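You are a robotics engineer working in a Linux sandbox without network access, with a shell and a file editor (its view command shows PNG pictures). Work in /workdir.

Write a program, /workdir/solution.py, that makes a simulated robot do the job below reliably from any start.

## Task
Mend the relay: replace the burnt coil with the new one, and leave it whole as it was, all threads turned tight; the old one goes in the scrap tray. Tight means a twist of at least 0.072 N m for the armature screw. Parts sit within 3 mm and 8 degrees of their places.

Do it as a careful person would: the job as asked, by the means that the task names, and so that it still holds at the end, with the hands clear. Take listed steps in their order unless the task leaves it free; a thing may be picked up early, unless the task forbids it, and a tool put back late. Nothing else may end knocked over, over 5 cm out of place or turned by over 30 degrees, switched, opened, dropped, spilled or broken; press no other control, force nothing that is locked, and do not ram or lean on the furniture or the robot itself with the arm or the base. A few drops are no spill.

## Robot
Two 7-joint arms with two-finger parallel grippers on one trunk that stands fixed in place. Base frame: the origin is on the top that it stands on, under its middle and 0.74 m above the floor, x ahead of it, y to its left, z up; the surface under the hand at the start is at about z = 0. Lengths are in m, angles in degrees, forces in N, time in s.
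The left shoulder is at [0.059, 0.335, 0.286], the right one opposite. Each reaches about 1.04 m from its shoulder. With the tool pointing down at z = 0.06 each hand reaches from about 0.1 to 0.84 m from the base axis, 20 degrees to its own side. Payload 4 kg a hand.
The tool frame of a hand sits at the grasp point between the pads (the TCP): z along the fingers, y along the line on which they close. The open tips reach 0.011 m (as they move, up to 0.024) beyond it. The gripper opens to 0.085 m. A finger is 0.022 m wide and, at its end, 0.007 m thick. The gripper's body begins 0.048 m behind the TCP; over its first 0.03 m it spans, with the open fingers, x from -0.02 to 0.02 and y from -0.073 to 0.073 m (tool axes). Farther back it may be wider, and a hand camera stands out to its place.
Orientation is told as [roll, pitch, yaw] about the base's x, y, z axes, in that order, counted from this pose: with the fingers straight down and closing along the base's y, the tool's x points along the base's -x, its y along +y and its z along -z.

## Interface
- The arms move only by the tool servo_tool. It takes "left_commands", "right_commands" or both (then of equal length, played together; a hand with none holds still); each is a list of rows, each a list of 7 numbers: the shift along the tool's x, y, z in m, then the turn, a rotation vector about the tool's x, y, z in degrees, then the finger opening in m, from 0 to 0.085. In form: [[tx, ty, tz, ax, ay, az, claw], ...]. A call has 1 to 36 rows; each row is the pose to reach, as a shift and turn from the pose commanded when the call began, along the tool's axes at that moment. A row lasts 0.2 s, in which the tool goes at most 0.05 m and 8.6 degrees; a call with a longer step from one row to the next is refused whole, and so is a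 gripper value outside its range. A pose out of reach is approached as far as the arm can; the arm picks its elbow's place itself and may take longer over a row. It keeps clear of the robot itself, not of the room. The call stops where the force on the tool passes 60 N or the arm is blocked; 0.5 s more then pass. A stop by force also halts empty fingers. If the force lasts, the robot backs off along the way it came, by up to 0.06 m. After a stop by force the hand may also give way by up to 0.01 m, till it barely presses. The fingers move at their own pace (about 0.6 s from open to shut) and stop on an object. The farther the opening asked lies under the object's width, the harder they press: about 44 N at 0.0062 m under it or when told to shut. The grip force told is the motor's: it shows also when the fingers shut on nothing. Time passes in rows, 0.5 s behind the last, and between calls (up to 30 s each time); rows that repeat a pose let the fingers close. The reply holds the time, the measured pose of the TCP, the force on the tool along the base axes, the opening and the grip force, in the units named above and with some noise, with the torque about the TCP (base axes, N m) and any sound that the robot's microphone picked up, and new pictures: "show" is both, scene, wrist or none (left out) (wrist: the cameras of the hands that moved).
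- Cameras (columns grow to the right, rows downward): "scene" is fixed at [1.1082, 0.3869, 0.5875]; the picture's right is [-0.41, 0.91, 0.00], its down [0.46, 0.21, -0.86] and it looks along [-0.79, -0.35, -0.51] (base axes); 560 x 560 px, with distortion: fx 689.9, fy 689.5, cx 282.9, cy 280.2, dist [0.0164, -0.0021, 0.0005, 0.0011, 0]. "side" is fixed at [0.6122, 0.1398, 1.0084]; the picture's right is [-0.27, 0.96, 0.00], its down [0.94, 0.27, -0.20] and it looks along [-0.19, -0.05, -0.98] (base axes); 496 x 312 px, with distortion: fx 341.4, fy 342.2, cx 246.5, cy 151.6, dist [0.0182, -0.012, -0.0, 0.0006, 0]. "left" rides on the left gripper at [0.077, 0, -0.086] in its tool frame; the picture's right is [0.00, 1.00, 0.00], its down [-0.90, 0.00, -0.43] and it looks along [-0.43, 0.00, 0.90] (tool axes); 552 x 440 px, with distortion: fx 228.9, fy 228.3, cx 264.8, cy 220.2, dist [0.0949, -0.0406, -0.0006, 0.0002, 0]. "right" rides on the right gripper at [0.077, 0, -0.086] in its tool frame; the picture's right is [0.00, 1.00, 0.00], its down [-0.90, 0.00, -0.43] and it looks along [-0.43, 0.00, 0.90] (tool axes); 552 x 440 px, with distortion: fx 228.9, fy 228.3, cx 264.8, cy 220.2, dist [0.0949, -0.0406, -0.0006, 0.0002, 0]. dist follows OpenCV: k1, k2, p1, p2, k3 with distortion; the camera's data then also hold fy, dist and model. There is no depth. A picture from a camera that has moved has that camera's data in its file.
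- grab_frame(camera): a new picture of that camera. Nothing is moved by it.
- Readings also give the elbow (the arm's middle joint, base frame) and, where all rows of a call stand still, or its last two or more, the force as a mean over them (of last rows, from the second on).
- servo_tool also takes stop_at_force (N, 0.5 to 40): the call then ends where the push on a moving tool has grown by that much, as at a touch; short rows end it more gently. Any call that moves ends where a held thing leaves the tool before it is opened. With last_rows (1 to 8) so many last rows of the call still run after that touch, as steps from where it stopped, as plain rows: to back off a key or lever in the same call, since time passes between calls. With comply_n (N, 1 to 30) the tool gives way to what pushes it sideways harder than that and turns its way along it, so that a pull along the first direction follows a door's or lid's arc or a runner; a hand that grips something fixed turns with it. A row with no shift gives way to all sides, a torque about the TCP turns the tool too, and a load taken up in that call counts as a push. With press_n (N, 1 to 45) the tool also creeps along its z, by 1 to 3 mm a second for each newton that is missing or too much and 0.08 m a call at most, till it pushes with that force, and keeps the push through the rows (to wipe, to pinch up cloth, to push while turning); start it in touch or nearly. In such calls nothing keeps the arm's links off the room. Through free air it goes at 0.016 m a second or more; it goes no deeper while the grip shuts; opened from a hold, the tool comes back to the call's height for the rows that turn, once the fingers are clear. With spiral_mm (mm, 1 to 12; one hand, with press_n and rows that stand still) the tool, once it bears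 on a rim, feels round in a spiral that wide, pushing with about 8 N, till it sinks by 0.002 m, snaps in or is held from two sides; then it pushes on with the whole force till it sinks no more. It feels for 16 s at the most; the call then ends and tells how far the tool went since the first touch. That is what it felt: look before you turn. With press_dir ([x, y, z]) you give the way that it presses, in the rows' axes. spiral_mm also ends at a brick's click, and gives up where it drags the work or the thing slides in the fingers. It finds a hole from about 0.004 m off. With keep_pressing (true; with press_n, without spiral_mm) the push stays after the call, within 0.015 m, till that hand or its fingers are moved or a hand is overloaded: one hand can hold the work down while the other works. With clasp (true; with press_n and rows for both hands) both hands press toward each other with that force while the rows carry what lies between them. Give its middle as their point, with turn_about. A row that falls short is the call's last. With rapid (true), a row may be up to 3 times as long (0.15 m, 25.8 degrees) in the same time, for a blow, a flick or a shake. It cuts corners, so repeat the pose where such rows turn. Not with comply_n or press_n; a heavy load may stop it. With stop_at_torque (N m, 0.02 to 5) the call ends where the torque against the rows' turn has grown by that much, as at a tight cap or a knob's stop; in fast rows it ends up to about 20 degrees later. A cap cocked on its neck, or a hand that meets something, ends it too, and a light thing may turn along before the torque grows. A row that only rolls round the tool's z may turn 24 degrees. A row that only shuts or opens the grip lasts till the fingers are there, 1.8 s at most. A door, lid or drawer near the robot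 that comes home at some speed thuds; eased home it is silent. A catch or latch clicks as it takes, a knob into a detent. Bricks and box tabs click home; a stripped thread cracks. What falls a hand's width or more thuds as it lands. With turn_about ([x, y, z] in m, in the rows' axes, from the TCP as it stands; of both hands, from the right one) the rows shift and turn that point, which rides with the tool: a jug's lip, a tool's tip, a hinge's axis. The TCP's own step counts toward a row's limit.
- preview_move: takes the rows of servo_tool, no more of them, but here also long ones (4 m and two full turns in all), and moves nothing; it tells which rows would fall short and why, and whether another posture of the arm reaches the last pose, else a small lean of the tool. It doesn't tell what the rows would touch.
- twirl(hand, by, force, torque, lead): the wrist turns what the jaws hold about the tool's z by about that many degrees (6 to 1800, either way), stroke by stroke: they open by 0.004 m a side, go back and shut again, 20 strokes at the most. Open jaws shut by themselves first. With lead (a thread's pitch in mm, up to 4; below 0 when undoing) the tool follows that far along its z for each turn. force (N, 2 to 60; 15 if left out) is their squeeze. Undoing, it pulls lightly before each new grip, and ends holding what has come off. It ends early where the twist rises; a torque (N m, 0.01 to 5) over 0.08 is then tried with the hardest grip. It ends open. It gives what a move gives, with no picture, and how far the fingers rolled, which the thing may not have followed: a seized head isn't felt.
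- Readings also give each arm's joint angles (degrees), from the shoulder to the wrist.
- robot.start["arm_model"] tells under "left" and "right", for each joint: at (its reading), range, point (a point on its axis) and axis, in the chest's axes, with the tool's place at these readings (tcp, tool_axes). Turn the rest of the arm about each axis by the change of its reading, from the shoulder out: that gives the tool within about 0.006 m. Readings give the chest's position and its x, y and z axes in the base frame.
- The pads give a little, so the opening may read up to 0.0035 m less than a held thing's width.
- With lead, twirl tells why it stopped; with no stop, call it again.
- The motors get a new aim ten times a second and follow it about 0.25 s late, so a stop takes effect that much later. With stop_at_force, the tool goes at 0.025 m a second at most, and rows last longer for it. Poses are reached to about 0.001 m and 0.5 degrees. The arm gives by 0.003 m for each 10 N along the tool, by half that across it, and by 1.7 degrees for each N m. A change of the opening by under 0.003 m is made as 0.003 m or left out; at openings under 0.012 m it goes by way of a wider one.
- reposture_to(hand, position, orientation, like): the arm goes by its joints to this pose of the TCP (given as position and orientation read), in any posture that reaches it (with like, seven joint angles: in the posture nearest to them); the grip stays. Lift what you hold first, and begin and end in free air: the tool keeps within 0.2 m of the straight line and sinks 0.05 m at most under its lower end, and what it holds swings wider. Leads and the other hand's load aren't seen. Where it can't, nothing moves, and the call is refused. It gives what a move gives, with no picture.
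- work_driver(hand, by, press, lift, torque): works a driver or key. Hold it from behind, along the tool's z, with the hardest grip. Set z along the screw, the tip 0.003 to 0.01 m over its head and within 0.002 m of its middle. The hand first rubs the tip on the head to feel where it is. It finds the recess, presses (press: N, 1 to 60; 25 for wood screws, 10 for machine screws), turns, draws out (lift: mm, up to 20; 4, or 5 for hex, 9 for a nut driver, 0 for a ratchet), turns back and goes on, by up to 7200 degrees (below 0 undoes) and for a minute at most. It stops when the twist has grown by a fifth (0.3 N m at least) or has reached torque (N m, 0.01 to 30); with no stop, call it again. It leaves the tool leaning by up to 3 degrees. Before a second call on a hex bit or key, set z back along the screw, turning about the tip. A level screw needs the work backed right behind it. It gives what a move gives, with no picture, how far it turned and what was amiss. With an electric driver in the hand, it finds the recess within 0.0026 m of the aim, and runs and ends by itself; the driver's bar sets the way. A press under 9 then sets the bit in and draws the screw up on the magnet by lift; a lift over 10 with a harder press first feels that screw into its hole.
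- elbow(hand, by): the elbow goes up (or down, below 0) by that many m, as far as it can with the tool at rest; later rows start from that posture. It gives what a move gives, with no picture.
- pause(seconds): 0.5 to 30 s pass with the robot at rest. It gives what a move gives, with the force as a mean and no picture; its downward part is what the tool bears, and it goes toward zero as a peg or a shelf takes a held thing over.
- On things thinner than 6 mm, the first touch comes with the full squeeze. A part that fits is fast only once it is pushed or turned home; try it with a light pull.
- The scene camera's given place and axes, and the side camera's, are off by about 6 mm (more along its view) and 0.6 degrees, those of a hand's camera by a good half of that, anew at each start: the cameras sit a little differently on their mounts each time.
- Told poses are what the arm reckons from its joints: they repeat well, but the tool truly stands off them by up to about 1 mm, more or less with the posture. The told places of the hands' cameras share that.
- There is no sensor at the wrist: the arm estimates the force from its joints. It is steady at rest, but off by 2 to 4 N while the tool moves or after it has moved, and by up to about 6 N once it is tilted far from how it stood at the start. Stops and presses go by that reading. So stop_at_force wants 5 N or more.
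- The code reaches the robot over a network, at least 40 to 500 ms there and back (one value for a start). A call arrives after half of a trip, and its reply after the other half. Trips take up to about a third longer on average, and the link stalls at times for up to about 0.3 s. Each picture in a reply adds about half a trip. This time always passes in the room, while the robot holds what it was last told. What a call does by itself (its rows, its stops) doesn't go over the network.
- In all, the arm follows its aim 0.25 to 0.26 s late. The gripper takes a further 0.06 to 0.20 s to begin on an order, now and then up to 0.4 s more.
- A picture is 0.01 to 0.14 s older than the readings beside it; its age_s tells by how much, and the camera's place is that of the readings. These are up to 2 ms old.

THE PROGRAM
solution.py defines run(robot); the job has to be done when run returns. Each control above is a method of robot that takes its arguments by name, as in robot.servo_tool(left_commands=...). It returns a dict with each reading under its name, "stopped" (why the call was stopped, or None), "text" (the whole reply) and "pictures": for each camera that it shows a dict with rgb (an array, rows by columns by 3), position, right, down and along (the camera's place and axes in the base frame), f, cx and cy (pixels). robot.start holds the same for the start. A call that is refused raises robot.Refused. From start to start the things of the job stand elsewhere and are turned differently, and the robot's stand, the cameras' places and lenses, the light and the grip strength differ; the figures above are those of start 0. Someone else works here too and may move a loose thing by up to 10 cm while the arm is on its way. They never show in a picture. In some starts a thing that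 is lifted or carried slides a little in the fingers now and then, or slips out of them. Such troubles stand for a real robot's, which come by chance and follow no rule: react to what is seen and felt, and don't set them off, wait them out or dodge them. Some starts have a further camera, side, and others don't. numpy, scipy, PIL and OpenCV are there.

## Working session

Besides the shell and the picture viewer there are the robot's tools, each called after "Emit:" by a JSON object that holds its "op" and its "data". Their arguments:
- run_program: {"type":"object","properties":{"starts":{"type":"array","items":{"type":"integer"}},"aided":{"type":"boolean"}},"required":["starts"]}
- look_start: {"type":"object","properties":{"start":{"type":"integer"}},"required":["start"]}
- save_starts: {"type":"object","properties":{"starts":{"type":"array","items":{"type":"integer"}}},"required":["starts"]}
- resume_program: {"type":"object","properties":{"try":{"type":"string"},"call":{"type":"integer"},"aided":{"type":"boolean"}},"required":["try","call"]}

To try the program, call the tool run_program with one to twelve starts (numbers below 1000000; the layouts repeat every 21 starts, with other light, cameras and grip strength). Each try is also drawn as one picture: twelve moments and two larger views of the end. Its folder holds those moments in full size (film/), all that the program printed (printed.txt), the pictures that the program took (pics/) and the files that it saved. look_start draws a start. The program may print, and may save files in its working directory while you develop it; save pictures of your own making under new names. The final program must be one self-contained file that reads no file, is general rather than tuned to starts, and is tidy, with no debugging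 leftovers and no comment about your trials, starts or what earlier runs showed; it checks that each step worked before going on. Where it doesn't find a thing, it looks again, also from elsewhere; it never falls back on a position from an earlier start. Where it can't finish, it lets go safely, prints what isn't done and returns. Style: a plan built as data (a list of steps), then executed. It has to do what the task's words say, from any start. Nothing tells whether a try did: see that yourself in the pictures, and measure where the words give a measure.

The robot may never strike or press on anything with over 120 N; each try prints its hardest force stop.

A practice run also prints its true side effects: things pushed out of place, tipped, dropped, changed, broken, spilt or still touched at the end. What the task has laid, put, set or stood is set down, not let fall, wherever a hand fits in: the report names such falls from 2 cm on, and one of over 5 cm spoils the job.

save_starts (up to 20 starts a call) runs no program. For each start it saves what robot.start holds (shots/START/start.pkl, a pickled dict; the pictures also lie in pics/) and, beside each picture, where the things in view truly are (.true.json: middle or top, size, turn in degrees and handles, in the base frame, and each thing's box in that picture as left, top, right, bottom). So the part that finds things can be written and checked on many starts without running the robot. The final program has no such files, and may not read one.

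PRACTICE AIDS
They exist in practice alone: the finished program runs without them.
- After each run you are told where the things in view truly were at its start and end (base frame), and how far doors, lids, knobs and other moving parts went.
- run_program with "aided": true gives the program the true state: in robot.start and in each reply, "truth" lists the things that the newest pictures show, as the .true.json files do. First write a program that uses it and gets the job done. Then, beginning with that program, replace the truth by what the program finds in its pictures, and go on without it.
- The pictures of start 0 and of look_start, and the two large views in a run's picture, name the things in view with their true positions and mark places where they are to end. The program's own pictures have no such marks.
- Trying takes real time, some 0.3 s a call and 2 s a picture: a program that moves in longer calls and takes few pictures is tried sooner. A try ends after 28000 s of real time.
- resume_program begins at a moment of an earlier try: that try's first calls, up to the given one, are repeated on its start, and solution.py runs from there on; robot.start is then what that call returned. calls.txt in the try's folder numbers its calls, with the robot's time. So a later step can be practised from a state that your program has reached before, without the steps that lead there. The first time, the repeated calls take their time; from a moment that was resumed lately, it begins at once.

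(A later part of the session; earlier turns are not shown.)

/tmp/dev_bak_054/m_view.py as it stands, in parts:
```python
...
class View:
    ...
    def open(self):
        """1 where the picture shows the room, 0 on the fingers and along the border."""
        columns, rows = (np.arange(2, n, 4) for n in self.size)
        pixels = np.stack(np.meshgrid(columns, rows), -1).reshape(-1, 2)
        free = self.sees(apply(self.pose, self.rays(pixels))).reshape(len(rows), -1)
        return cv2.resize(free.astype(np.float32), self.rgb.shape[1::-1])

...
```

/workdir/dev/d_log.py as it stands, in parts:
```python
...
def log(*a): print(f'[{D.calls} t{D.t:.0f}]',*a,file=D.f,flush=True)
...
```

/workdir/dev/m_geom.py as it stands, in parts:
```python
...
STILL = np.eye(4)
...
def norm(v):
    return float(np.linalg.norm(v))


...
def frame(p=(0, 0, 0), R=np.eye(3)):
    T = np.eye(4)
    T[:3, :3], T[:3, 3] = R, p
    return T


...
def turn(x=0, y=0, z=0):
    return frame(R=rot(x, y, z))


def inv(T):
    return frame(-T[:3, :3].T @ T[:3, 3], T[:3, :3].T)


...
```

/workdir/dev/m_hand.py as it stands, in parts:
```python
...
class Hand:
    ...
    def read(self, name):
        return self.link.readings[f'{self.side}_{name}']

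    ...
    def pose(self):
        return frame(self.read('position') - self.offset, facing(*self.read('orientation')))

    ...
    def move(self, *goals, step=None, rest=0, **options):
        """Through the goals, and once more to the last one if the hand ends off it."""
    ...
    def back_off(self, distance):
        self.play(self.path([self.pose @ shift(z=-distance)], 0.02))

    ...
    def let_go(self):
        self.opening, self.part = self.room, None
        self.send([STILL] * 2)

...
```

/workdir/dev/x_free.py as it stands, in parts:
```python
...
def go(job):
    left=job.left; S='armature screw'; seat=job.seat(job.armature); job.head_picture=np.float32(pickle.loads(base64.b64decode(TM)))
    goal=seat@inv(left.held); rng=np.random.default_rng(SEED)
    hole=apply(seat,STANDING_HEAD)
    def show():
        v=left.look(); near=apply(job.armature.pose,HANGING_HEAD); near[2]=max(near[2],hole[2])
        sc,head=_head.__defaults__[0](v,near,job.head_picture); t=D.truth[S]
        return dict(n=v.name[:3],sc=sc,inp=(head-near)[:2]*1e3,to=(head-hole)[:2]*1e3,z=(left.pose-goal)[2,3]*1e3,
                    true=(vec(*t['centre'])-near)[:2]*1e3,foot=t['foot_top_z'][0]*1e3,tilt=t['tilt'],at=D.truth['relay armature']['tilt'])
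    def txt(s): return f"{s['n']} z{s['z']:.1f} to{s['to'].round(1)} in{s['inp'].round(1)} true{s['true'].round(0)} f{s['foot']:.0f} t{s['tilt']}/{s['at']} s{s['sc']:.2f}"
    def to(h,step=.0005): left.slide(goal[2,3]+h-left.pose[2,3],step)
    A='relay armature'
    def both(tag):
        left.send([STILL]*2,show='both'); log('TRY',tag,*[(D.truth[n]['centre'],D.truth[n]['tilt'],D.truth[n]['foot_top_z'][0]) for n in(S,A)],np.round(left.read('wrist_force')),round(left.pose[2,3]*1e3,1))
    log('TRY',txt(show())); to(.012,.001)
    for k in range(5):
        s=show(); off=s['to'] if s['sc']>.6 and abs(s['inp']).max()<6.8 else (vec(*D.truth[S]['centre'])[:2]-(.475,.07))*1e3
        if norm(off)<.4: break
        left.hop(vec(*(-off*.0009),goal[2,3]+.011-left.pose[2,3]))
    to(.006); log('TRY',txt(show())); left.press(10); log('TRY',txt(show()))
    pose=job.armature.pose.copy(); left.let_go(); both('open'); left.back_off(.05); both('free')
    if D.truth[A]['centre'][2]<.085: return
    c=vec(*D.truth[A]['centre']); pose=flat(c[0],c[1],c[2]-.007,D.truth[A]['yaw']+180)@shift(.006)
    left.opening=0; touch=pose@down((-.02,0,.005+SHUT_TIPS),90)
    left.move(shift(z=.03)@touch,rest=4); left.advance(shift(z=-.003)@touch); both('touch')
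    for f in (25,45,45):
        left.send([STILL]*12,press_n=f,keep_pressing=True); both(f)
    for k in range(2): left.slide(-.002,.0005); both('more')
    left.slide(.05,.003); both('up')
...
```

```bash
cd /workdir; python - <<'E'
s=open('dev/x_free.py').read()
a=s.index("    pose=job.armature.pose.copy()")
open('dev/x_rock.py','w').write(s[:a]+'''    for name,turns in(('yaw',[turn(z=12),turn(z=-12)]),('roll',[turn(x=10),turn(x=-10)]),('pitch',[turn(y=-12),turn(y=3)])):
        s=show()
        if norm(s['true'])<2.5: break
        here=left.pose; pivot=frame(hole-(0,0,.005)); pull=frame((*(s['inp']/norm(s['inp'])*.0015),0))
        for T in turns+[STILL]:
            left.move(pull@pivot@T@inv(pivot)@here,step=.002); both(name)
    log('TRY',txt(show())); left.let_go(); left.back_off(.05); both('free')
SEED=1
''')
E
FROM=054/98 ./mkx 062/98 7 x_rock.py
```

```text
2338 solution.py
smoke ok
```

Emit:
{"op": "resume_program", "data": {"try": "057_start98", "call": 348, "aided": true}}

```text
start 98: the program ran to its end; ended at 862 s after 37 calls; force stops 0; side effects: none; picture: runs/073_start98/film.png
truly, at the start (base frame, m): coil middle [0.624, 0.076, 0.021], turned 51.0 degrees; relay armature middle [0.502, 0.07, 0.084], turned 180.0 degrees; armature screw middle [0.475, 0.07, 0.077], turned 180.0 degrees; relay cover middle [0.5, 0.07, 0.06], turned 180.0 degrees; burnt coil middle [0.506, 0.07, 0.053], turned 180.0 degrees; scrap tray top [0.288, -0.022, 0.004], turned -164.0 degrees; leaflet middle [0.458, -0.235, 0.133], turned -175.0 degrees; scrap tray middle [0.288, -0.022, 0.015], turned -164.0 degrees
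truly, at the end (base frame, m): coil middle [0.506, 0.07, 0.053], turned -1.0 degrees; relay armature middle [0.506, 0.071, 0.086], turned -179.0 degrees; armature screw middle [0.475, 0.069, 0.083], turned -94.0 degrees; relay cover middle [0.619, 0.269, 0.036], turned 180.0 degrees; burnt coil middle [0.303, -0.019, 0.025], turned -164.0 degrees; scrap tray top [0.288, -0.023, 0.004], turned -164.0 degrees; scrap tray middle [0.288, -0.023, 0.015], turned -164.0 degrees; leaflet middle [0.458, -0.235, 0.133], turned -175.0 degrees; kitting board middle [0.78, 0.03, 0.008], turned 180.0 degrees; cross screwdriver middle [0.155, 0.168, 0.015], turned 24.0 degrees
calls 37 time 861.9
```

Emit:
{"op": "resume_program", "data": {"try": "066_start98", "call": 401, "aided": true}}

```text
start 98: the program ran to its end; ended at 971 s after 38 calls; force stops 0; side effects: none; picture: runs/074_start98/film.png
truly, at the start (base frame, m): coil middle [0.624, 0.076, 0.021], turned 51.0 degrees; relay armature middle [0.502, 0.07, 0.084], turned 180.0 degrees; armature screw middle [0.475, 0.07, 0.077], turned 180.0 degrees; relay cover middle [0.5, 0.07, 0.06], turned 180.0 degrees; burnt coil middle [0.506, 0.07, 0.053], turned 180.0 degrees; scrap tray top [0.288, -0.022, 0.004], turned -164.0 degrees; leaflet middle [0.458, -0.235, 0.133], turned -175.0 degrees; scrap tray middle [0.288, -0.022, 0.015], turned -164.0 degrees
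truly, at the end (base frame, m): coil middle [0.506, 0.07, 0.053], turned -1.0 degrees; relay armature middle [0.501, 0.065, 0.087], turned -179.0 degrees; armature screw middle [0.474, 0.07, 0.083], turned -95.0 degrees; relay cover middle [0.619, 0.269, 0.036], turned 180.0 degrees; burnt coil middle [0.303, -0.019, 0.025], turned -164.0 degrees; scrap tray top [0.288, -0.023, 0.004], turned -164.0 degrees; scrap tray middle [0.288, -0.023, 0.015], turned -164.0 degrees; kitting board middle [0.78, 0.03, 0.008], turned 180.0 degrees; leaflet middle [0.458, -0.235, 0.133], turned -175.0 degrees; cross screwdriver middle [0.155, 0.168, 0.015], turned 24.0 degrees
calls 38 time 970.7
```

```bash
cd /workdir; for r in 073 074; do echo $r; grep "TRY\|  |\|JAM\|SCREW\|SLIDE\|STOP" runs/${r}_*/log.txt | cut -d']' -f2-; done
```

```text
073
 TRY 004 z6.1 to[-4.2 -1.1] in[-4.4 -0.8] true[-5.  0.] f77 t1/1 s0.74
 TRY 008 z6.8 to[-0.3  0.1] in[-4.5 -0.8] true[-5. -0.] f77 t1/1 s0.73
 TRY 009 z4.7 to[-0.   0.1] in[-4.4 -0.8] true[-5. -0.] f76 t0/2 s0.72
 TRY yaw ([0.475, 0.07, 0.082], 0, 0.076) ([0.506, 0.072, 0.088], 1, 0.08) [  5. -15.   1.] 107.7
 TRY yaw ([0.475, 0.07, 0.082], 0, 0.076) ([0.506, 0.066, 0.088], 1, 0.08) [  5. -11.   1.] 107.9
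 TRY yaw ([0.475, 0.07, 0.082], 0, 0.076) ([0.506, 0.071, 0.088], 2, 0.08) [  4. -12.   2.] 107.7
 TRY roll ([0.475, 0.071, 0.083], 10, 0.076) ([0.506, 0.071, 0.088], 10, 0.079) [ 5. -7. -0.] 108.0
 TRY roll ([0.475, 0.069, 0.083], 8, 0.076) ([0.506, 0.071, 0.088], 9, 0.078) [  7. -13.   1.] 107.7
 TRY roll ([0.475, 0.07, 0.082], 1, 0.076) ([0.506, 0.071, 0.088], 2, 0.08) [  9. -10.   0.] 107.6
 TRY pitch ([0.476, 0.07, 0.083], 11, 0.076) ([0.506, 0.071, 0.094], 9, 0.082) [14. -8. -1.] 114.9
 TRY pitch ([0.474, 0.07, 0.083], 4, 0.076) ([0.506, 0.071, 0.086], 5, 0.077) [12. -9.  2.] 106.0
 TRY pitch ([0.474, 0.07, 0.083], 1, 0.076) ([0.506, 0.071, 0.088], 2, 0.08) [16. -8. -2.] 107.5
 TRY 013 z4.1 to[-0.1  0.2] in[-2.  -1.1] true[-4. -1.] f76 t1/2 s0.63
 TRY free ([0.475, 0.069, 0.083], 5, 0.076) ([0.506, 0.071, 0.086], 5, 0.077) [ 1. -1. -3.] 152.9
074
 TRY 004 z3.8 to[1.8 5. ] in[1.7 4.9] true[0. 6.] f77 t0/0 s0.70
 TRY 009 z5.5 to[-0.5  0.2] in[0.7 5.8] true[0. 6.] f76 t1/0 s0.63
 TRY 010 z4.7 to[ 0.5 -0.2] in[0.9 5.8] true[-0.  6.] f76 t1/1 s0.60
 TRY yaw ([0.475, 0.07, 0.082], 2, 0.076) ([0.502, 0.07, 0.088], 1, 0.081) [-1. -2.  6.] 108.2
 TRY yaw ([0.475, 0.07, 0.082], 0, 0.076) ([0.5, 0.059, 0.089], 0, 0.082) [-3. -2.  9.] 108.3
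 TRY yaw ([0.475, 0.07, 0.082], 0, 0.076) ([0.501, 0.064, 0.089], 0, 0.082) [-0. -5.  4.] 108.6
 TRY roll ([0.475, 0.071, 0.084], 7, 0.077) ([0.501, 0.065, 0.089], 7, 0.079) [-0. -4.  9.] 108.2
 TRY roll ([0.474, 0.069, 0.083], 9, 0.075) ([0.501, 0.064, 0.088], 10, 0.077) [  1. -10.   4.] 107.1
 TRY roll ([0.474, 0.07, 0.083], 6, 0.076) ([0.501, 0.065, 0.087], 5, 0.077) [-0. -9.  1.] 106.3
 TRY pitch ([0.476, 0.07, 0.083], 6, 0.076) ([0.501, 0.065, 0.093], 7, 0.082) [  1. -13.  -2.] 113.4
 TRY pitch ([0.474, 0.07, 0.083], 6, 0.076) ([0.501, 0.065, 0.087], 6, 0.077) [  2. -14.   4.] 106.5
 TRY pitch ([0.475, 0.07, 0.083], 4, 0.076) ([0.501, 0.065, 0.087], 4, 0.078) [  1. -13.   4.] 106.8
 TRY 014 z3.2 to[0.5 0.8] in[0.5 5. ] true[-1.  5.] f76 t4/4 s0.57
 TRY free ([0.474, 0.07, 0.083], 6, 0.076) ([0.501, 0.065, 0.087], 5, 0.078) [ 1.  1. -0.] 151.8
```

```bash
cd /workdir && ls dev && wc -l dev/m_*.py && cat dev/m_job.py
```

```text
a_job.py
a_log.py
base.py
cal.py
cal2.py
chk.py
d_log.py
d_resume.py
data.py
kin.py
lab.py
lab2.py
m_bench.py
m_find.py
m_geom.py
m_hand.py
m_job.py
m_parts.py
m_shape.py
m_view.py
mk.sh
off.py
old_hand.py
p1.py
parts.py
parts2.py
pk2.py
pk3.py
smoke.py
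tip.py
v.py
vis0.py
x_arm.py
x_cover.py
x_data.py
x_free.py
x_in.py
x_kick.py
x_lead.py
x_many.py
x_many2.py
x_on.py
x_on1.py
x_on2.py
x_press.py
x_press2.py
x_press3.py
x_rock.py
x_screw.py
x_short.py
x_side.py
x_speed.py
x_stuck.py
x_tip.py
x_tq.py
x_unjam.py
   488 dev/m_bench.py
   223 dev/m_find.py
   148 dev/m_geom.py
   238 dev/m_hand.py
   650 dev/m_job.py
    57 dev/m_parts.py
   176 dev/m_shape.py
   223 dev/m_view.py
  2203 total


# ---------------------------------------------------------------- the job

SCREW_X = -0.025
HEAD = vec(SCREW_X, 0, 0.086)
# The top of the undone screw's head in the armature's frame: standing on its post, and hanging free.
STANDING_HEAD, HANGING_HEAD = vec(-0.033, 0, 0.0115), vec(-0.033, 0, 0.0065)
PLATE_HOLE = vec(-0.033, 0, 0.003)
# How far the head rises at least till the screw is out of its thread.
THREAD = 0.0035
TIP = vec(0, 0, 0.168)
AIMS = 0.001 * np.array([(0, 0), (1, 0), (-1, 0), (0, 1), (0, -1), (0, 0), (2, 0), (-2, 0), (0, 2), (0, -2)])


class Job(Bench):
    """The steps of the repair. Each one can be begun again after a setback."""

    def __init__(self, robot):
        super().__init__(robot)
        self.driver_place = self.tab_trust = self.head_picture = self.tight_head = self.watch_error = None
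        self.driver_out = self.screw_out = self.snapped = False
        self.head = HEAD[2]

    def survey(self):
        left = self.left
        self.make_room(left)
        self.overviews = []
        for station in STATIONS:
            left.go(station)
            self.overviews.append(left.look())
        self.spot_out(self.relay, self.overviews)
        views = self.overviews + self.measure(left)[::4]
        for part in (self.cover, self.armature, self.burnt):
            part.pose, part.state = self.seat(part), 'fitted'
        for part in (self.tray, self.driver, self.coil):
            self.spot_out(part, views)

    def spot_out(self, part, views):
        part.lose()
        if not self.accept(part, *best_of(self.search(part, view, AHEAD, 0.6) for view in views)):
            self.find(part)

    def measure_relay(self):
        self.measure(self.left)
        self.measure(self.right)

    # ------------------------------------------------------------ the parts

    def lift(self, part):
        """Take a part in the left hand and draw it off what it stands on."""
        left = self.left
        self.find(part)
        screwed_on = part is self.armature and part.state == 'fitted'
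        self.pick(left, part)
        if not screwed_on:
            left.slide(0.012, 0.002)
            return
        if self.head_picture is None:
            self.head_picture = head_section(left.view, apply(self.seat(part), STANDING_HEAD))
        gripped = left.pose
        stopped = left.slide(0.012, 0.001, stop_at_force=8)['stopped']
        if not stopped:
            self.review_hold(left)
        if stopped or apply(inv(self.relay.pose) @ left.pose @ left.held, (-0.033, 0, 0))[2] < 0.08:
            left.advance(gripped)
            self.release(left, 'fitted', self.seat(part))
            raise Unscrew('the screw still holds the armature')

    def set_aside(self, name):
        part = self.parts[name]
        for _ in range(4):
            if part.state == 'parked' and (part is self.cover or not self.fallen(part)):
                return
            self.lift(part)
            self.set_down(self.left)
        raise Retry(f'the {name} does not stand')

    def ready_coil(self):
        """Stand the new coil on the table, and turn its frame so that its tabs are on the y sides."""
        left, coil = self.left, self.coil
        if coil.state == 'fitted' or coil.state == 'parked' and not self.fallen(coil) and self.tab_trust is not None:
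            return
        self.tab_trust = None
        self.set_aside(coil.name)
        contrast, first = {}, 225 + wrap(heading(coil.pose) - 225, 90)
        for yaw in (first, first + 90):
            goals = [left.aimed(apply(coil.pose, (0, 0, 0.015)), 0.17, facing(0, -pitch, yaw + back))
                     for pitch in (40, 25) for back in (0, 180)]
            goal = goals[self.best(left, goals, WIDE, None)]
            goal[2, 3] += max(self.relief(None, 0.01).sunk(apply(goal, hand_points(WIDE))) + 0.01, 0)
            left.go(goal)
            view = left.look()
            if self.follow(coil, view) > 0.01 or coil.state != 'parked':
                raise Retry('the new coil has been moved')
            side = 90 * round(heading(inv(coil.pose) @ goal) / 90)
            contrast[side % 180] = tab_contrast(view, coil.pose @ turn(z=side)) + 0.03
        left.back_off(0.04)
        self.tab_trust = min(abs(math.log(contrast[90] / contrast[0])), 2)
        if contrast[0] > contrast[90]:
            coil.pose = coil.pose @ turn(z=90)

    def in_tray(self, part):
        point = apply(inv(self.tray.pose), part.centre)
        return (abs(point) < (0.055, 0.04, 0.04)).all()

    def scrap_coil(self):
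        left, burnt, tray = self.left, self.burnt, self.tray
        self.find(tray)
        self.find(burnt)
        if self.in_tray(burnt):
            return
        if burnt.state != 'fitted':
            self.set_aside(burnt.name)
        self.lift(burnt)

        def place():
            square = flat(*tray.pose[:3, 3], wrap(heading(tray.pose), 180)) @ shift(0.015, 0, 0.004)
            return self.facing_left_arm(square)

        via = [down((self.relay.pose[0, 3] - 0.09, self.relay.pose[1, 3], 0.1), 180)]
        for _ in range(3):
            self.carry(left, *via, shift(z=0.04) @ place() @ inv(left.held))
            via = []
            if self.follow(tray, left.look()) < 0.008:
                break
        if abs(self.bring(left, place())) > 0.009:
            tray.lose()
            raise Retry('the burnt coil did not reach the floor of the tray')
        self.follow(burnt, self.release(left, 'parked', place()))
        if not self.in_tray(burnt):
            raise Retry('the burnt coil is not in the tray')

    def facing_left_arm(self, place):
        """The place of a held part that is the same both ways round, the way that has the camera on the far side."""
        return place if (place @ inv(self.left.held))[0, 0] > 0 else place @ turn(z=180)

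    def too_high(self, place):
        return (self.left.pose @ self.left.held - place)[2, 3]

    def seen_too_high(self, place):
        """How far above its place the held part shows, whether or not it has slid in the fingers."""
        part, view = self.left.part, self.left.look()
        starts = ranked(part, view, [shift(z=rise) @ place for rise in (0, 0.003, 0.006)], 0.003)
        _, pose = best_of(refine(part, view, start, (0.002, 0.002, 0.003, 0, 0, 0)) for _, start in starts)
        return (pose - place)[2, 3]

    def confirm_seated(self, part, place):
        self.follow(part, self.release(self.left, 'fitted', place))
        miss = inv(place) @ part.pose
        if part.state != 'fitted' or norm(miss[:2, 3]) > 0.0027 or abs(heading(miss)) > 6:
            part.state = 'loose'
            raise Retry(f'the {part.name} does not sit in its place')

    def fit_coil(self):
        left, coil = self.left, self.coil
        self.find(coil)
        if coil.state == 'fitted':
            return
        self.ready_coil()
        self.lift(coil)
        seat = self.facing_left_arm(self.seat(coil))
        if self.bring(left, seat) > 0.003:
            left.press(8, spiral_mm=4)
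        left.press(12)
        if self.too_high(seat) > 0.0025 and self.seen_too_high(seat) > 0.004:
            self.tab_trust -= 1.5
            if self.tab_trust < 0:
                self.tab_trust, left.held = 1, left.held @ turn(z=90)
            raise Retry('the new coil does not go into its socket')
        self.confirm_seated(coil, seat)

    def lay_screw(self):
        """Find the fallen screw from close by, and tip it over if it stands on its head."""
        left, screw = self.left, self.screw
        if screw.pose is None:
            screw.pose = self.relay.pose @ shift(y=0.1)
        for _ in range(5):
            self.find(screw)
            left.opening = WIDE
            left.go(left.aimed(screw.centre, 0.16, left.leaning(screw.centre)))
            if self.accept(screw, *self.search(screw, left.look(), screw.centre, 0.1)):
                if screw.pose[2, 2] > -0.9:
                    return
                self.lift(screw)
                tilted = turn(y=-50) @ down((0, 0, 0), 180) @ left.held
                place = self.spot(left, frame((0, 0, 0.005) - apply(tilted, (0, 0, screw.high[2]))) @ tilted, [])
                self.carry(left, place @ inv(left.held))
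                left.move(place @ inv(left.held), rest=1)
                left.let_go()
                left.back_off(0.05)
            screw.lose()
        raise Retry('the screw does not lie on its side')

    def replace_screw(self):
        """Stand the fallen screw in the hole of the fitted armature, with the hand nearly level."""
        left, screw = self.left, self.screw
        self.lay_screw()
        self.lift(screw)
        if abs(left.held[1, 2]) > 0.5:
            raise Retry('the screw has to be taken by its head')
        place = self.seat(self.armature) @ frame(STANDING_HEAD) @ shift(z=-screw.high[2])
        goals = [place @ turn(z=yaw) @ inv(left.held) for yaw in (-90, -70, -110)]
        goal = goals[self.best(left, goals, left.width, screw)]
        left.go(shift(z=0.025) @ goal)
        if left.lower(goal) > 0.002:
            left.press(6, spiral_mm=3, press_dir=(-left.pose[2, :3]).tolist())
        if self.too_high(place) > 0.0025:
            left.slide(0.015, 0.002)
            self.armature.lose()
            raise Retry('the screw does not go into the armature')
        left.room = left.width + 0.006
        left.let_go()
        screw.lose()
        self.screw_out = False
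        left.slide(0.03, 0.002)

    def tip_armature(self):
        """Tip the armature low over the table: a toppled screw slides off, one that hangs in its hole stays."""
        left, screw = self.left, self.screw
        self.lift(self.armature)
        tilts = [shift(z=0.012) @ turn(y=-angle) @ shift(0.041) for angle in (0, 30, 60, 30, 0)]
        place = self.spot(left, tilts[2], []) @ inv(tilts[2])
        goals = [place @ tilt @ inv(left.held) for tilt in tilts]
        self.carry(left, goals[0])
        left.move(*goals[:3], rest=5)
        left.move(*goals[3:])
        screw.pose, screw.state = place, 'loose'
        self.set_down(left)

    def seen_head(self, view, near):
        """Where the upright screw's head shows on the level of a point near it, or None."""
        if self.head_picture is None:
            return None
        score, head = head_from_above(view, near, self.head_picture)
        return head if score > 0.5 + 20 * norm(head - near) else None

    def head_off(self, hole):
        """How far sideways from the hole in its post the screw of the held armature shows, or None."""
        view, near = self.left.look(), apply(self.armature.pose, HANGING_HEAD)
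        head = None if self.screw_out else self.seen_head(view, vec(*near[:2], max(near[2], hole[2])))
        return None if head is None else (head - hole) * (1, 1, 0)

    def post_hole(self, seat):
        """Where the screw's head is to stand, by the hole in its post as that shows past the held armature."""
        left, mouth = self.left, apply(seat, STANDING_HEAD * (1, 1, 0))
        view = left.look(seat @ shift(0.011, 0, 0.016) @ inv(left.held), step=0.004)
        score, hole = hole_from_above(view, mouth, 0.004)
        return (hole if score > 0.8 and norm(hole - mouth) < 0.0015 else mouth) + STANDING_HEAD * (0, 0, 1)

    def lead_screw_in(self, goal, hole):
        """Bring the screw, which hangs loose in the held armature, into the hole in its post; tells whether it went."""
        left = self.left

        def aim():
            for tolerance in np.geomspace(0.00016, 0.0008, 20):
                off = self.head_off(hole)
                if off is None:
                    off, tolerance = (apply(self.armature.pose, HANGING_HEAD) - hole) * (1, 1, 0), 0.0005
                error = vec(0, 0, goal[2, 3] + 0.0093 - left.pose[2, 3]) - off
                if norm(error[:2]) < tolerance and abs(error[2]) < 0.001:
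                    break
                left.hop(0.8 * error)

        def sinks_to(height):
            left.slide(goal[2, 3] + height - left.pose[2, 3], 0.0005)
            off = self.head_off(hole)
            return off is None or norm(off) < 0.0015

        left.move(shift(z=0.016) @ goal, shift(z=0.0093) @ goal, step=0.003, rest=1)
        for _ in range(4):
            aim()
            if all(sinks_to(height) for height in (0.006, 0.0047)):
                left.move(at_height(goal, left.pose[2, 3]), step=0.0005)
                left.settle(at_height(goal, left.pose[2, 3]))
                return True
            left.slide(goal[2, 3] + 0.0093 - left.pose[2, 3], 0.001)
        return False

    def fit_armature(self):
        self.find(self.armature)
        if self.armature.state != 'fitted':
            self.lay_armature_on()
        if self.screw_out:
            self.replace_screw()

    def check_hole(self):
        view, pose = self.left.view, self.armature.pose
        empty = hole_from_above(view, apply(pose, PLATE_HOLE), 0.0055)[0] > 0.8
        self.screw_out = bool(empty and self.seen_head(view, apply(pose, STANDING_HEAD)) is None)

    def lay_armature_on(self):
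        left, armature = self.left, self.armature
        self.set_aside(armature.name)
        self.pick(left, armature)
        self.check_hole()
        left.slide(0.012, 0.002)
        if left.held[0, 0] > 0:
            raise Retry('the armature has to be taken from its other end')
        seat = self.seat(armature)
        goal, hole = self.hover(left, seat), self.post_hole(seat)
        if self.screw_out:
            lies = left.lower(goal) < 0.003
        else:
            lies = self.lead_screw_in(goal, hole) and left.touch_down(goal[2, 3]) < 0.003
        off = self.head_off(hole)
        if not lies or off is not None and norm(off) > 0.002:
            left.slide(0.012, 0.001)
            raise Retry('the armature does not lie on its posts with the screw standing in its hole')
        self.confirm_seated(armature, seat)
        self.check_hole()

    def snap(self, forces):
        self.snapped = any('heard: snap' in self.left.press(force)['text'] for force in forces)

    def fit_cover(self):
        left, cover = self.left, self.cover
        if self.snapped:
            return
        self.lift(cover)
        if left.held[2, 2] > -0.95:
            raise Retry('the cover has to be stood up first')
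        seat = self.facing_left_arm(self.seat(cover))
        if self.bring(left, seat) > 0.004:
            left.press(8, spiral_mm=5)
        if self.too_high(seat) > 0.008:
            raise Retry('the cover does not go over the relay')
        self.snap((15, 23, 30))
        if not self.snapped and self.too_high(seat) > 0.004:
            raise Retry('the cover does not go onto the base')
        self.release(left, 'fitted', seat)
        if not self.snapped:
            self.push_cover_home()

    def push_cover_home(self):
        """Press on the cover's top with the shut fingers."""
        left = self.left
        touch = self.seat(self.cover) @ down((0, 0, self.cover.high[2] + SHUT_TIPS), 180)
        left.opening = 0
        left.move(shift(z=0.03) @ touch, rest=4)
        left.advance(shift(z=-0.003) @ touch)
        self.snap((20, 35, 45))
        high = (left.pose - touch)[2, 3]
        left.slide(0.04, 0.01)
        if not self.snapped and high > 0.001:
            raise Retry('the cover does not snap on')

    # ------------------------------------------------------------ the driver

    @property
    def wielding(self):
        """Whether the left hand holds the driver from behind."""
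        return self.left.part is self.driver and self.left.held[2, 2] > 0.75

    @property
    def meeting(self):
        """The right hand's pose while the hands pass the driver."""
        return frame((0.35, self.relay.pose[1, 3] + 0.15, 0.15), rot(0, 0, 8) @ rot(45, 0, 0) @ facing(0, 0, 90))

    def hand_over(self, giver, taker, goal, held):
        taker.move(goal @ shift(z=-0.06), rest=1)
        arrived = taker.advance(goal)
        if arrived:
            taker.settle(goal)
        giver.check_hold()
        if not (arrived and taker.close(HANDLE_WIDTH)):
            raise Retry(f'the {taker.side} hand did not get hold of the driver')
        taker.take(self.driver, held)
        giver.let_go()

    def fetch_driver(self):
        """The right hand picks the driver up across its handle and passes it to the left one."""
        left, right, driver = self.left, self.right, self.driver
        self.find(driver)
        goals, opening, _ = self.grips(right, driver)
        propped = norm(lean_of(driver.pose @ inv(driver.rests[0]))) > 6 or driver.centre[2] > self.top + 0.022
        if self.driver_out and (propped or self.best(right, goals, opening, driver, APPROACH) > 0):
            self.return_driver()
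        lying = driver.pose @ inv(driver.rests[0])
        driver.pose, driver.state = flat(*lying[:2, 3], self.top, heading(lying)) @ driver.rests[0], 'parked'
        self.pick(right, driver)
        if self.driver_place is None:
            self.driver_place = right.pose @ right.held
        self.driver_out = True
        right.slide(0.01, 0.002)
        right.rise(0.15)
        right.travel(self.meeting)
        right.settle(self.meeting)
        self.review_hold(right)
        take = right.pose @ right.held @ inv(driver_in_hand(TIP))
        left.opening = 0.05
        left.travel(take @ shift(z=-0.1))
        self.hand_over(right, left, take, driver_in_hand(TIP))
        right.back_off(0.12)

    def over_screw(self, height, roll=150, aim=(0, 0)):
        """The left hand's pose that has the driver's tip at this height above the table."""
        return self.relay.pose @ down((SCREW_X + aim[0], aim[1], height), roll) @ frame(-self.left.held[:3, 3])

    @property
    def lookout(self):
        """The right hand's pose from which its camera sees the screw and the driver's tip from the side."""
        return self.relay.pose @ flat(SCREW_X, 0, 0.15, 202) @ shift(0.07) @ turn(y=30) @ down((0, 0, 0), 180)

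    @property
    def watching(self):
        return self.wielding and norm((self.right.pose - self.lookout)[:3, 3]) < 0.02

    def watch_screw(self):
        right = self.right
        if not self.watching:
            right.opening = WIDE
            right.rise(0.15)
            right.travel(self.lookout @ shift(z=-0.11))
            right.move(self.lookout)

    def peek(self):
        """The right camera's view from there, set right by where it first showed the screw's head."""
        view, near = self.right.look(), apply(self.relay.pose, HEAD)
        if self.watch_error is None:
            score, head = head_from_side(view, near)
            if score < 0.7:
                raise Retry('the head of the screw does not show')
            self.watch_error = (head - near) * (1, 1, 0)
            self.head = self.tight_head = head[2] - self.top
        view.tool = frame(-self.watch_error) @ view.tool
        return view

    def screw_stands(self, view):
        """Whether the screw's head shows upright over its hole; if so its height is noted.

        An empty hole looks like a head that is right down, so the head must not have sunk all at once.
        """
        near = apply(self.relay.pose, HEAD)
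        score, head = head_from_side(view, near)
        height = head[2] - self.top
        stands = score > 0.7 and norm((head - near)[:2]) < 0.002 and height > self.head - 0.003
        if stands:
            self.head = height
        return stands

    def gauge_tip(self, sense):
        """Hold the driver over the screw and measure with the right camera where its tip is in the left hand."""
        left = self.left
        self.watch_screw()
        if norm((left.pose - self.over_screw(0.13))[:2, 3]) > 0.05:
            left.move(shift(z=0.05) @ left.pose)
            left.travel(self.over_screw(0.135, 112))
        left.rise(self.over_screw(0.125)[2, 3])
        for height, rolls in ((0.125, (112,)), (0.112, (150 - 85 * sense, 150, 150 + 85 * sense))):
            sightings = []
            for roll in rolls:
                left.move(self.over_screw(height, roll), rest=2)
                sightings.append((self.peek(), left.pose))
            score, tip = locate_tip(sightings, left.held[:3, 3])
            if score > 0.24:
                left.held = driver_in_hand(tip)
        if score < 0.24 or norm(tip[:2]) > 0.01:
            self.return_driver()
            raise Retry('the driver does not sit straight in the fingers')

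    def return_driver(self):
        """Lay the driver back where it was taken from, out of whichever hand, or from where it has fallen."""
        left, right, driver = self.left, self.right, self.driver
        if not self.driver_out:
            return
        if self.wielding:
            lying = inv(DRIVER_GRIP) @ driver.rests[0]
            offer = self.meeting @ lying @ inv(driver_in_hand(TIP))
            left.rise(self.over_screw(0.13)[2, 3])
            left.travel(shift(z=0.05) @ offer)
            slid = TIP - left.held[:3, 3]
            closer = min(slid[2], 0.008)
            left.move(offer @ shift(0.28 * slid[0], 0.28 * slid[1], closer), rest=1)
            right.opening = WIDE
            right.back_off(0.11)
            right.travel(self.meeting @ shift(z=-0.12))
            self.hand_over(left, right, self.meeting, shift(x=closer - slid[2]) @ lying)
            left.move(left.pose @ shift(z=-0.1), step=0.03)
        elif right.part is None:
            self.find(driver)
            driver.state = 'loose'
            if self.bother(right, driver, self.grips)[0]:
                self.lift(driver)
                self.set_down(left)
            self.pick(right, driver)
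        self.make_room(right)
        if right.pose[2, 3] > 0.1:
            right.travel(at_height(self.driver_place @ inv(right.held), 0.15))
        self.bring(right, self.driver_place)
        self.follow(driver, self.release(right, 'parked', self.driver_place))
        if norm(driver.centre - apply(self.driver_place, driver.middle)) > 0.025:
            raise Retry('the driver does not lie in its place')
        self.driver_out = False

    def stroke(self, sense, force):
        """Press the tip into the screw and turn it half way round; tells whether it has come up tight."""
        left, tip = self.left, self.left.held[:3, 3]
        wrist, hover = left.read('joint angles')[6], left.pose[2, 3]

        def twist(degrees, rows, torque):
            steps = [STILL] * 6 + [turn(z=sense * degrees * (i + 1) / rows) for i in range(rows)]
            stop = {'stop_at_torque': torque} if sense > 0 else {}
            return 'torque' in (left.send(steps, press_n=force, turn_about=tip.tolist(), **stop)['stopped'] or '')

        nearly_down = sense > 0 and self.head < self.tight_head + 0.0008
        tight = twist(90 if nearly_down else 179.9, 22, 0.3) and twist(24, 12, 0.25)
        left.slide(hover - left.pose[2, 3], 0.003)
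        back = np.clip(left.arm.sense * (wrist - left.read('joint angles')[6]), -179.9, 179.9)
        left.send([turn(z=back * min(i + 1, 9) / 9) for i in range(10)])
        return tight

    def strokes(self, sense):
        """Work the screw under the right camera's eye, for as long as it stands in its hole.

        Gives, stroke by stroke, the rises of its head and whether it is tight.
        """
        left, rises, stalls, misses, doubts, tight, known = self.left, [], 0, 0, 0, False, None
        for _ in range(90):
            if known is None:
                self.gauge_tip(sense)
            goal = self.over_screw(self.head + 0.007, 150 + 90 * sense, AIMS[stalls % len(AIMS)])
            left.move(goal, step=0.01, rest=1)
            left.settle(goal, left.held[:3, 3])
            view = self.peek()
            off = tip_off(view, left.pose, left.held[:3, 3])
            expected, slack = (0, vec(0.0018, 0.003) + 0.001 * doubts) if known is None else (known, (0.0009, 0.003))
            if (abs(off - expected) > slack).any():
                doubts, known = doubts + (known is None), None
                continue
            if known is None:
                doubts, known = 0, off
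            if not self.screw_stands(view):
                known, misses = None, misses + 1
                if misses > 2:
                    return
                continue
            rises.append(self.head - self.tight_head)
            yield rises, tight
            if len(rises) > 5 and sense * (rises[-6] - rises[-1]) < 0.0005:
                rises, stalls = rises[-1:], stalls + 1
                if sense > 0 and rises[-1] > 0.8 * THREAD and stalls > 2:
                    raise Unscrew('the screw does not find its thread')
            tight = self.stroke(sense, min(6 + 2 * stalls, 12))
        raise Retry('the screw does not follow the driver')

    def undo_screw(self):
        if not self.wielding:
            self.find(self.armature)
            if self.armature.state != 'fitted':
                return
            self.fetch_driver()
        for rises, _ in self.strokes(-1):
            if len(rises) > 3 and rises[-1] > THREAD and rises[-1] - rises[-4] < 0.0004:
                self.head_picture = None
                return

    def tighten_screw(self):
        if not self.wielding:
            self.find(self.armature)
            if self.armature.state != 'fitted' or self.screw_out:
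                self.return_driver()
                self.fit_armature()
            self.fetch_driver()
        was_tight = False
        for rises, tight in self.strokes(1):
            if tight and was_tight:
                if rises[-1] > 0.0012:
                    raise Unscrew('the screw binds before it is down')
                return
            was_tight = tight
        self.return_driver()
        self.tip_armature()
        raise Retry('the screw does not stand in its hole')

    # ------------------------------------------------------------ setbacks and the end

    def recover(self):
        """Draw the empty hands back, and put down what the hands hold but for a driver that is at work."""
        for hand in (self.right, self.left):
            if hand.part is None and hand.pose[2, 3] < 0.22 and not self.watching:
                if hand.opening == 0:
                    hand.let_go()
                hand.back_off(0.12)
        if self.driver.state == 'lost' and self.armature.state == 'fitted' and self.head > 0.087:
            self.armature.lose()
        if self.right.part:
            self.return_driver()
        if self.left.part and not self.wielding:
            self.set_down(self.left)

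    def clear_hands(self):
        self.make_room(self.left)
        self.make_room(self.right)

    def give_up(self):
        """Put down whatever the hands hold and raise them."""
        def lay_down(hand):
            if hand.part:
                hand.advance(at_height(hand.pose, self.top + 0.025))
                hand.let_go()
            hand.rise(SAFE_HEIGHT)

        for action in (self.recover, self.return_driver, lambda: lay_down(self.left), lambda: lay_down(self.right)):
            try:
                action()
            except Exception as trouble:
                print(f'letting go: {trouble}')


PLAN = [
    ('look the table over', Job.survey),
    ('take the cover off', Job.set_aside, 'cover'),
    ('measure the open relay', Job.measure_relay),
    ('undo the armature screw', Job.undo_screw),
    ('put the screwdriver back', Job.return_driver),
    ('stand the new coil ready', Job.ready_coil),
    ('take the armature off', Job.set_aside, 'armature'),
    ('put the burnt coil in the scrap tray', Job.scrap_coil),
    ('fit the new coil', Job.fit_coil),
    ('put the armature on', Job.fit_armature),
    ('tighten the armature screw', Job.tighten_screw),
    ('put the screwdriver back again', Job.return_driver),
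    ('snap the cover on', Job.fit_cover),
    ('take the hands clear', Job.clear_hands),
]
MOST_SETBACKS = 20


def run(robot):
    job, setbacks = Job(robot), [0] * len(PLAN)
    index, troubled = 0, False
    while index < len(PLAN):
        text, action, *arguments = PLAN[index]
        try:
            if troubled:
                job.recover()
            action(job, *arguments)
            index, troubled = index + 1, False
        except Exception as trouble:
            print(f'{text}: {trouble}')
            setbacks[index] += 1
            if isinstance(trouble, Stuck) or setbacks[index] > MOST_SETBACKS:
                job.give_up()
                print('Not done:', '; '.join(step[0] for step in PLAN[index:]))
                return
            if isinstance(trouble, Unscrew):
                index = [step[1] for step in PLAN].index(Job.undo_screw)
            troubled = True
    print('The relay is mended.')
```

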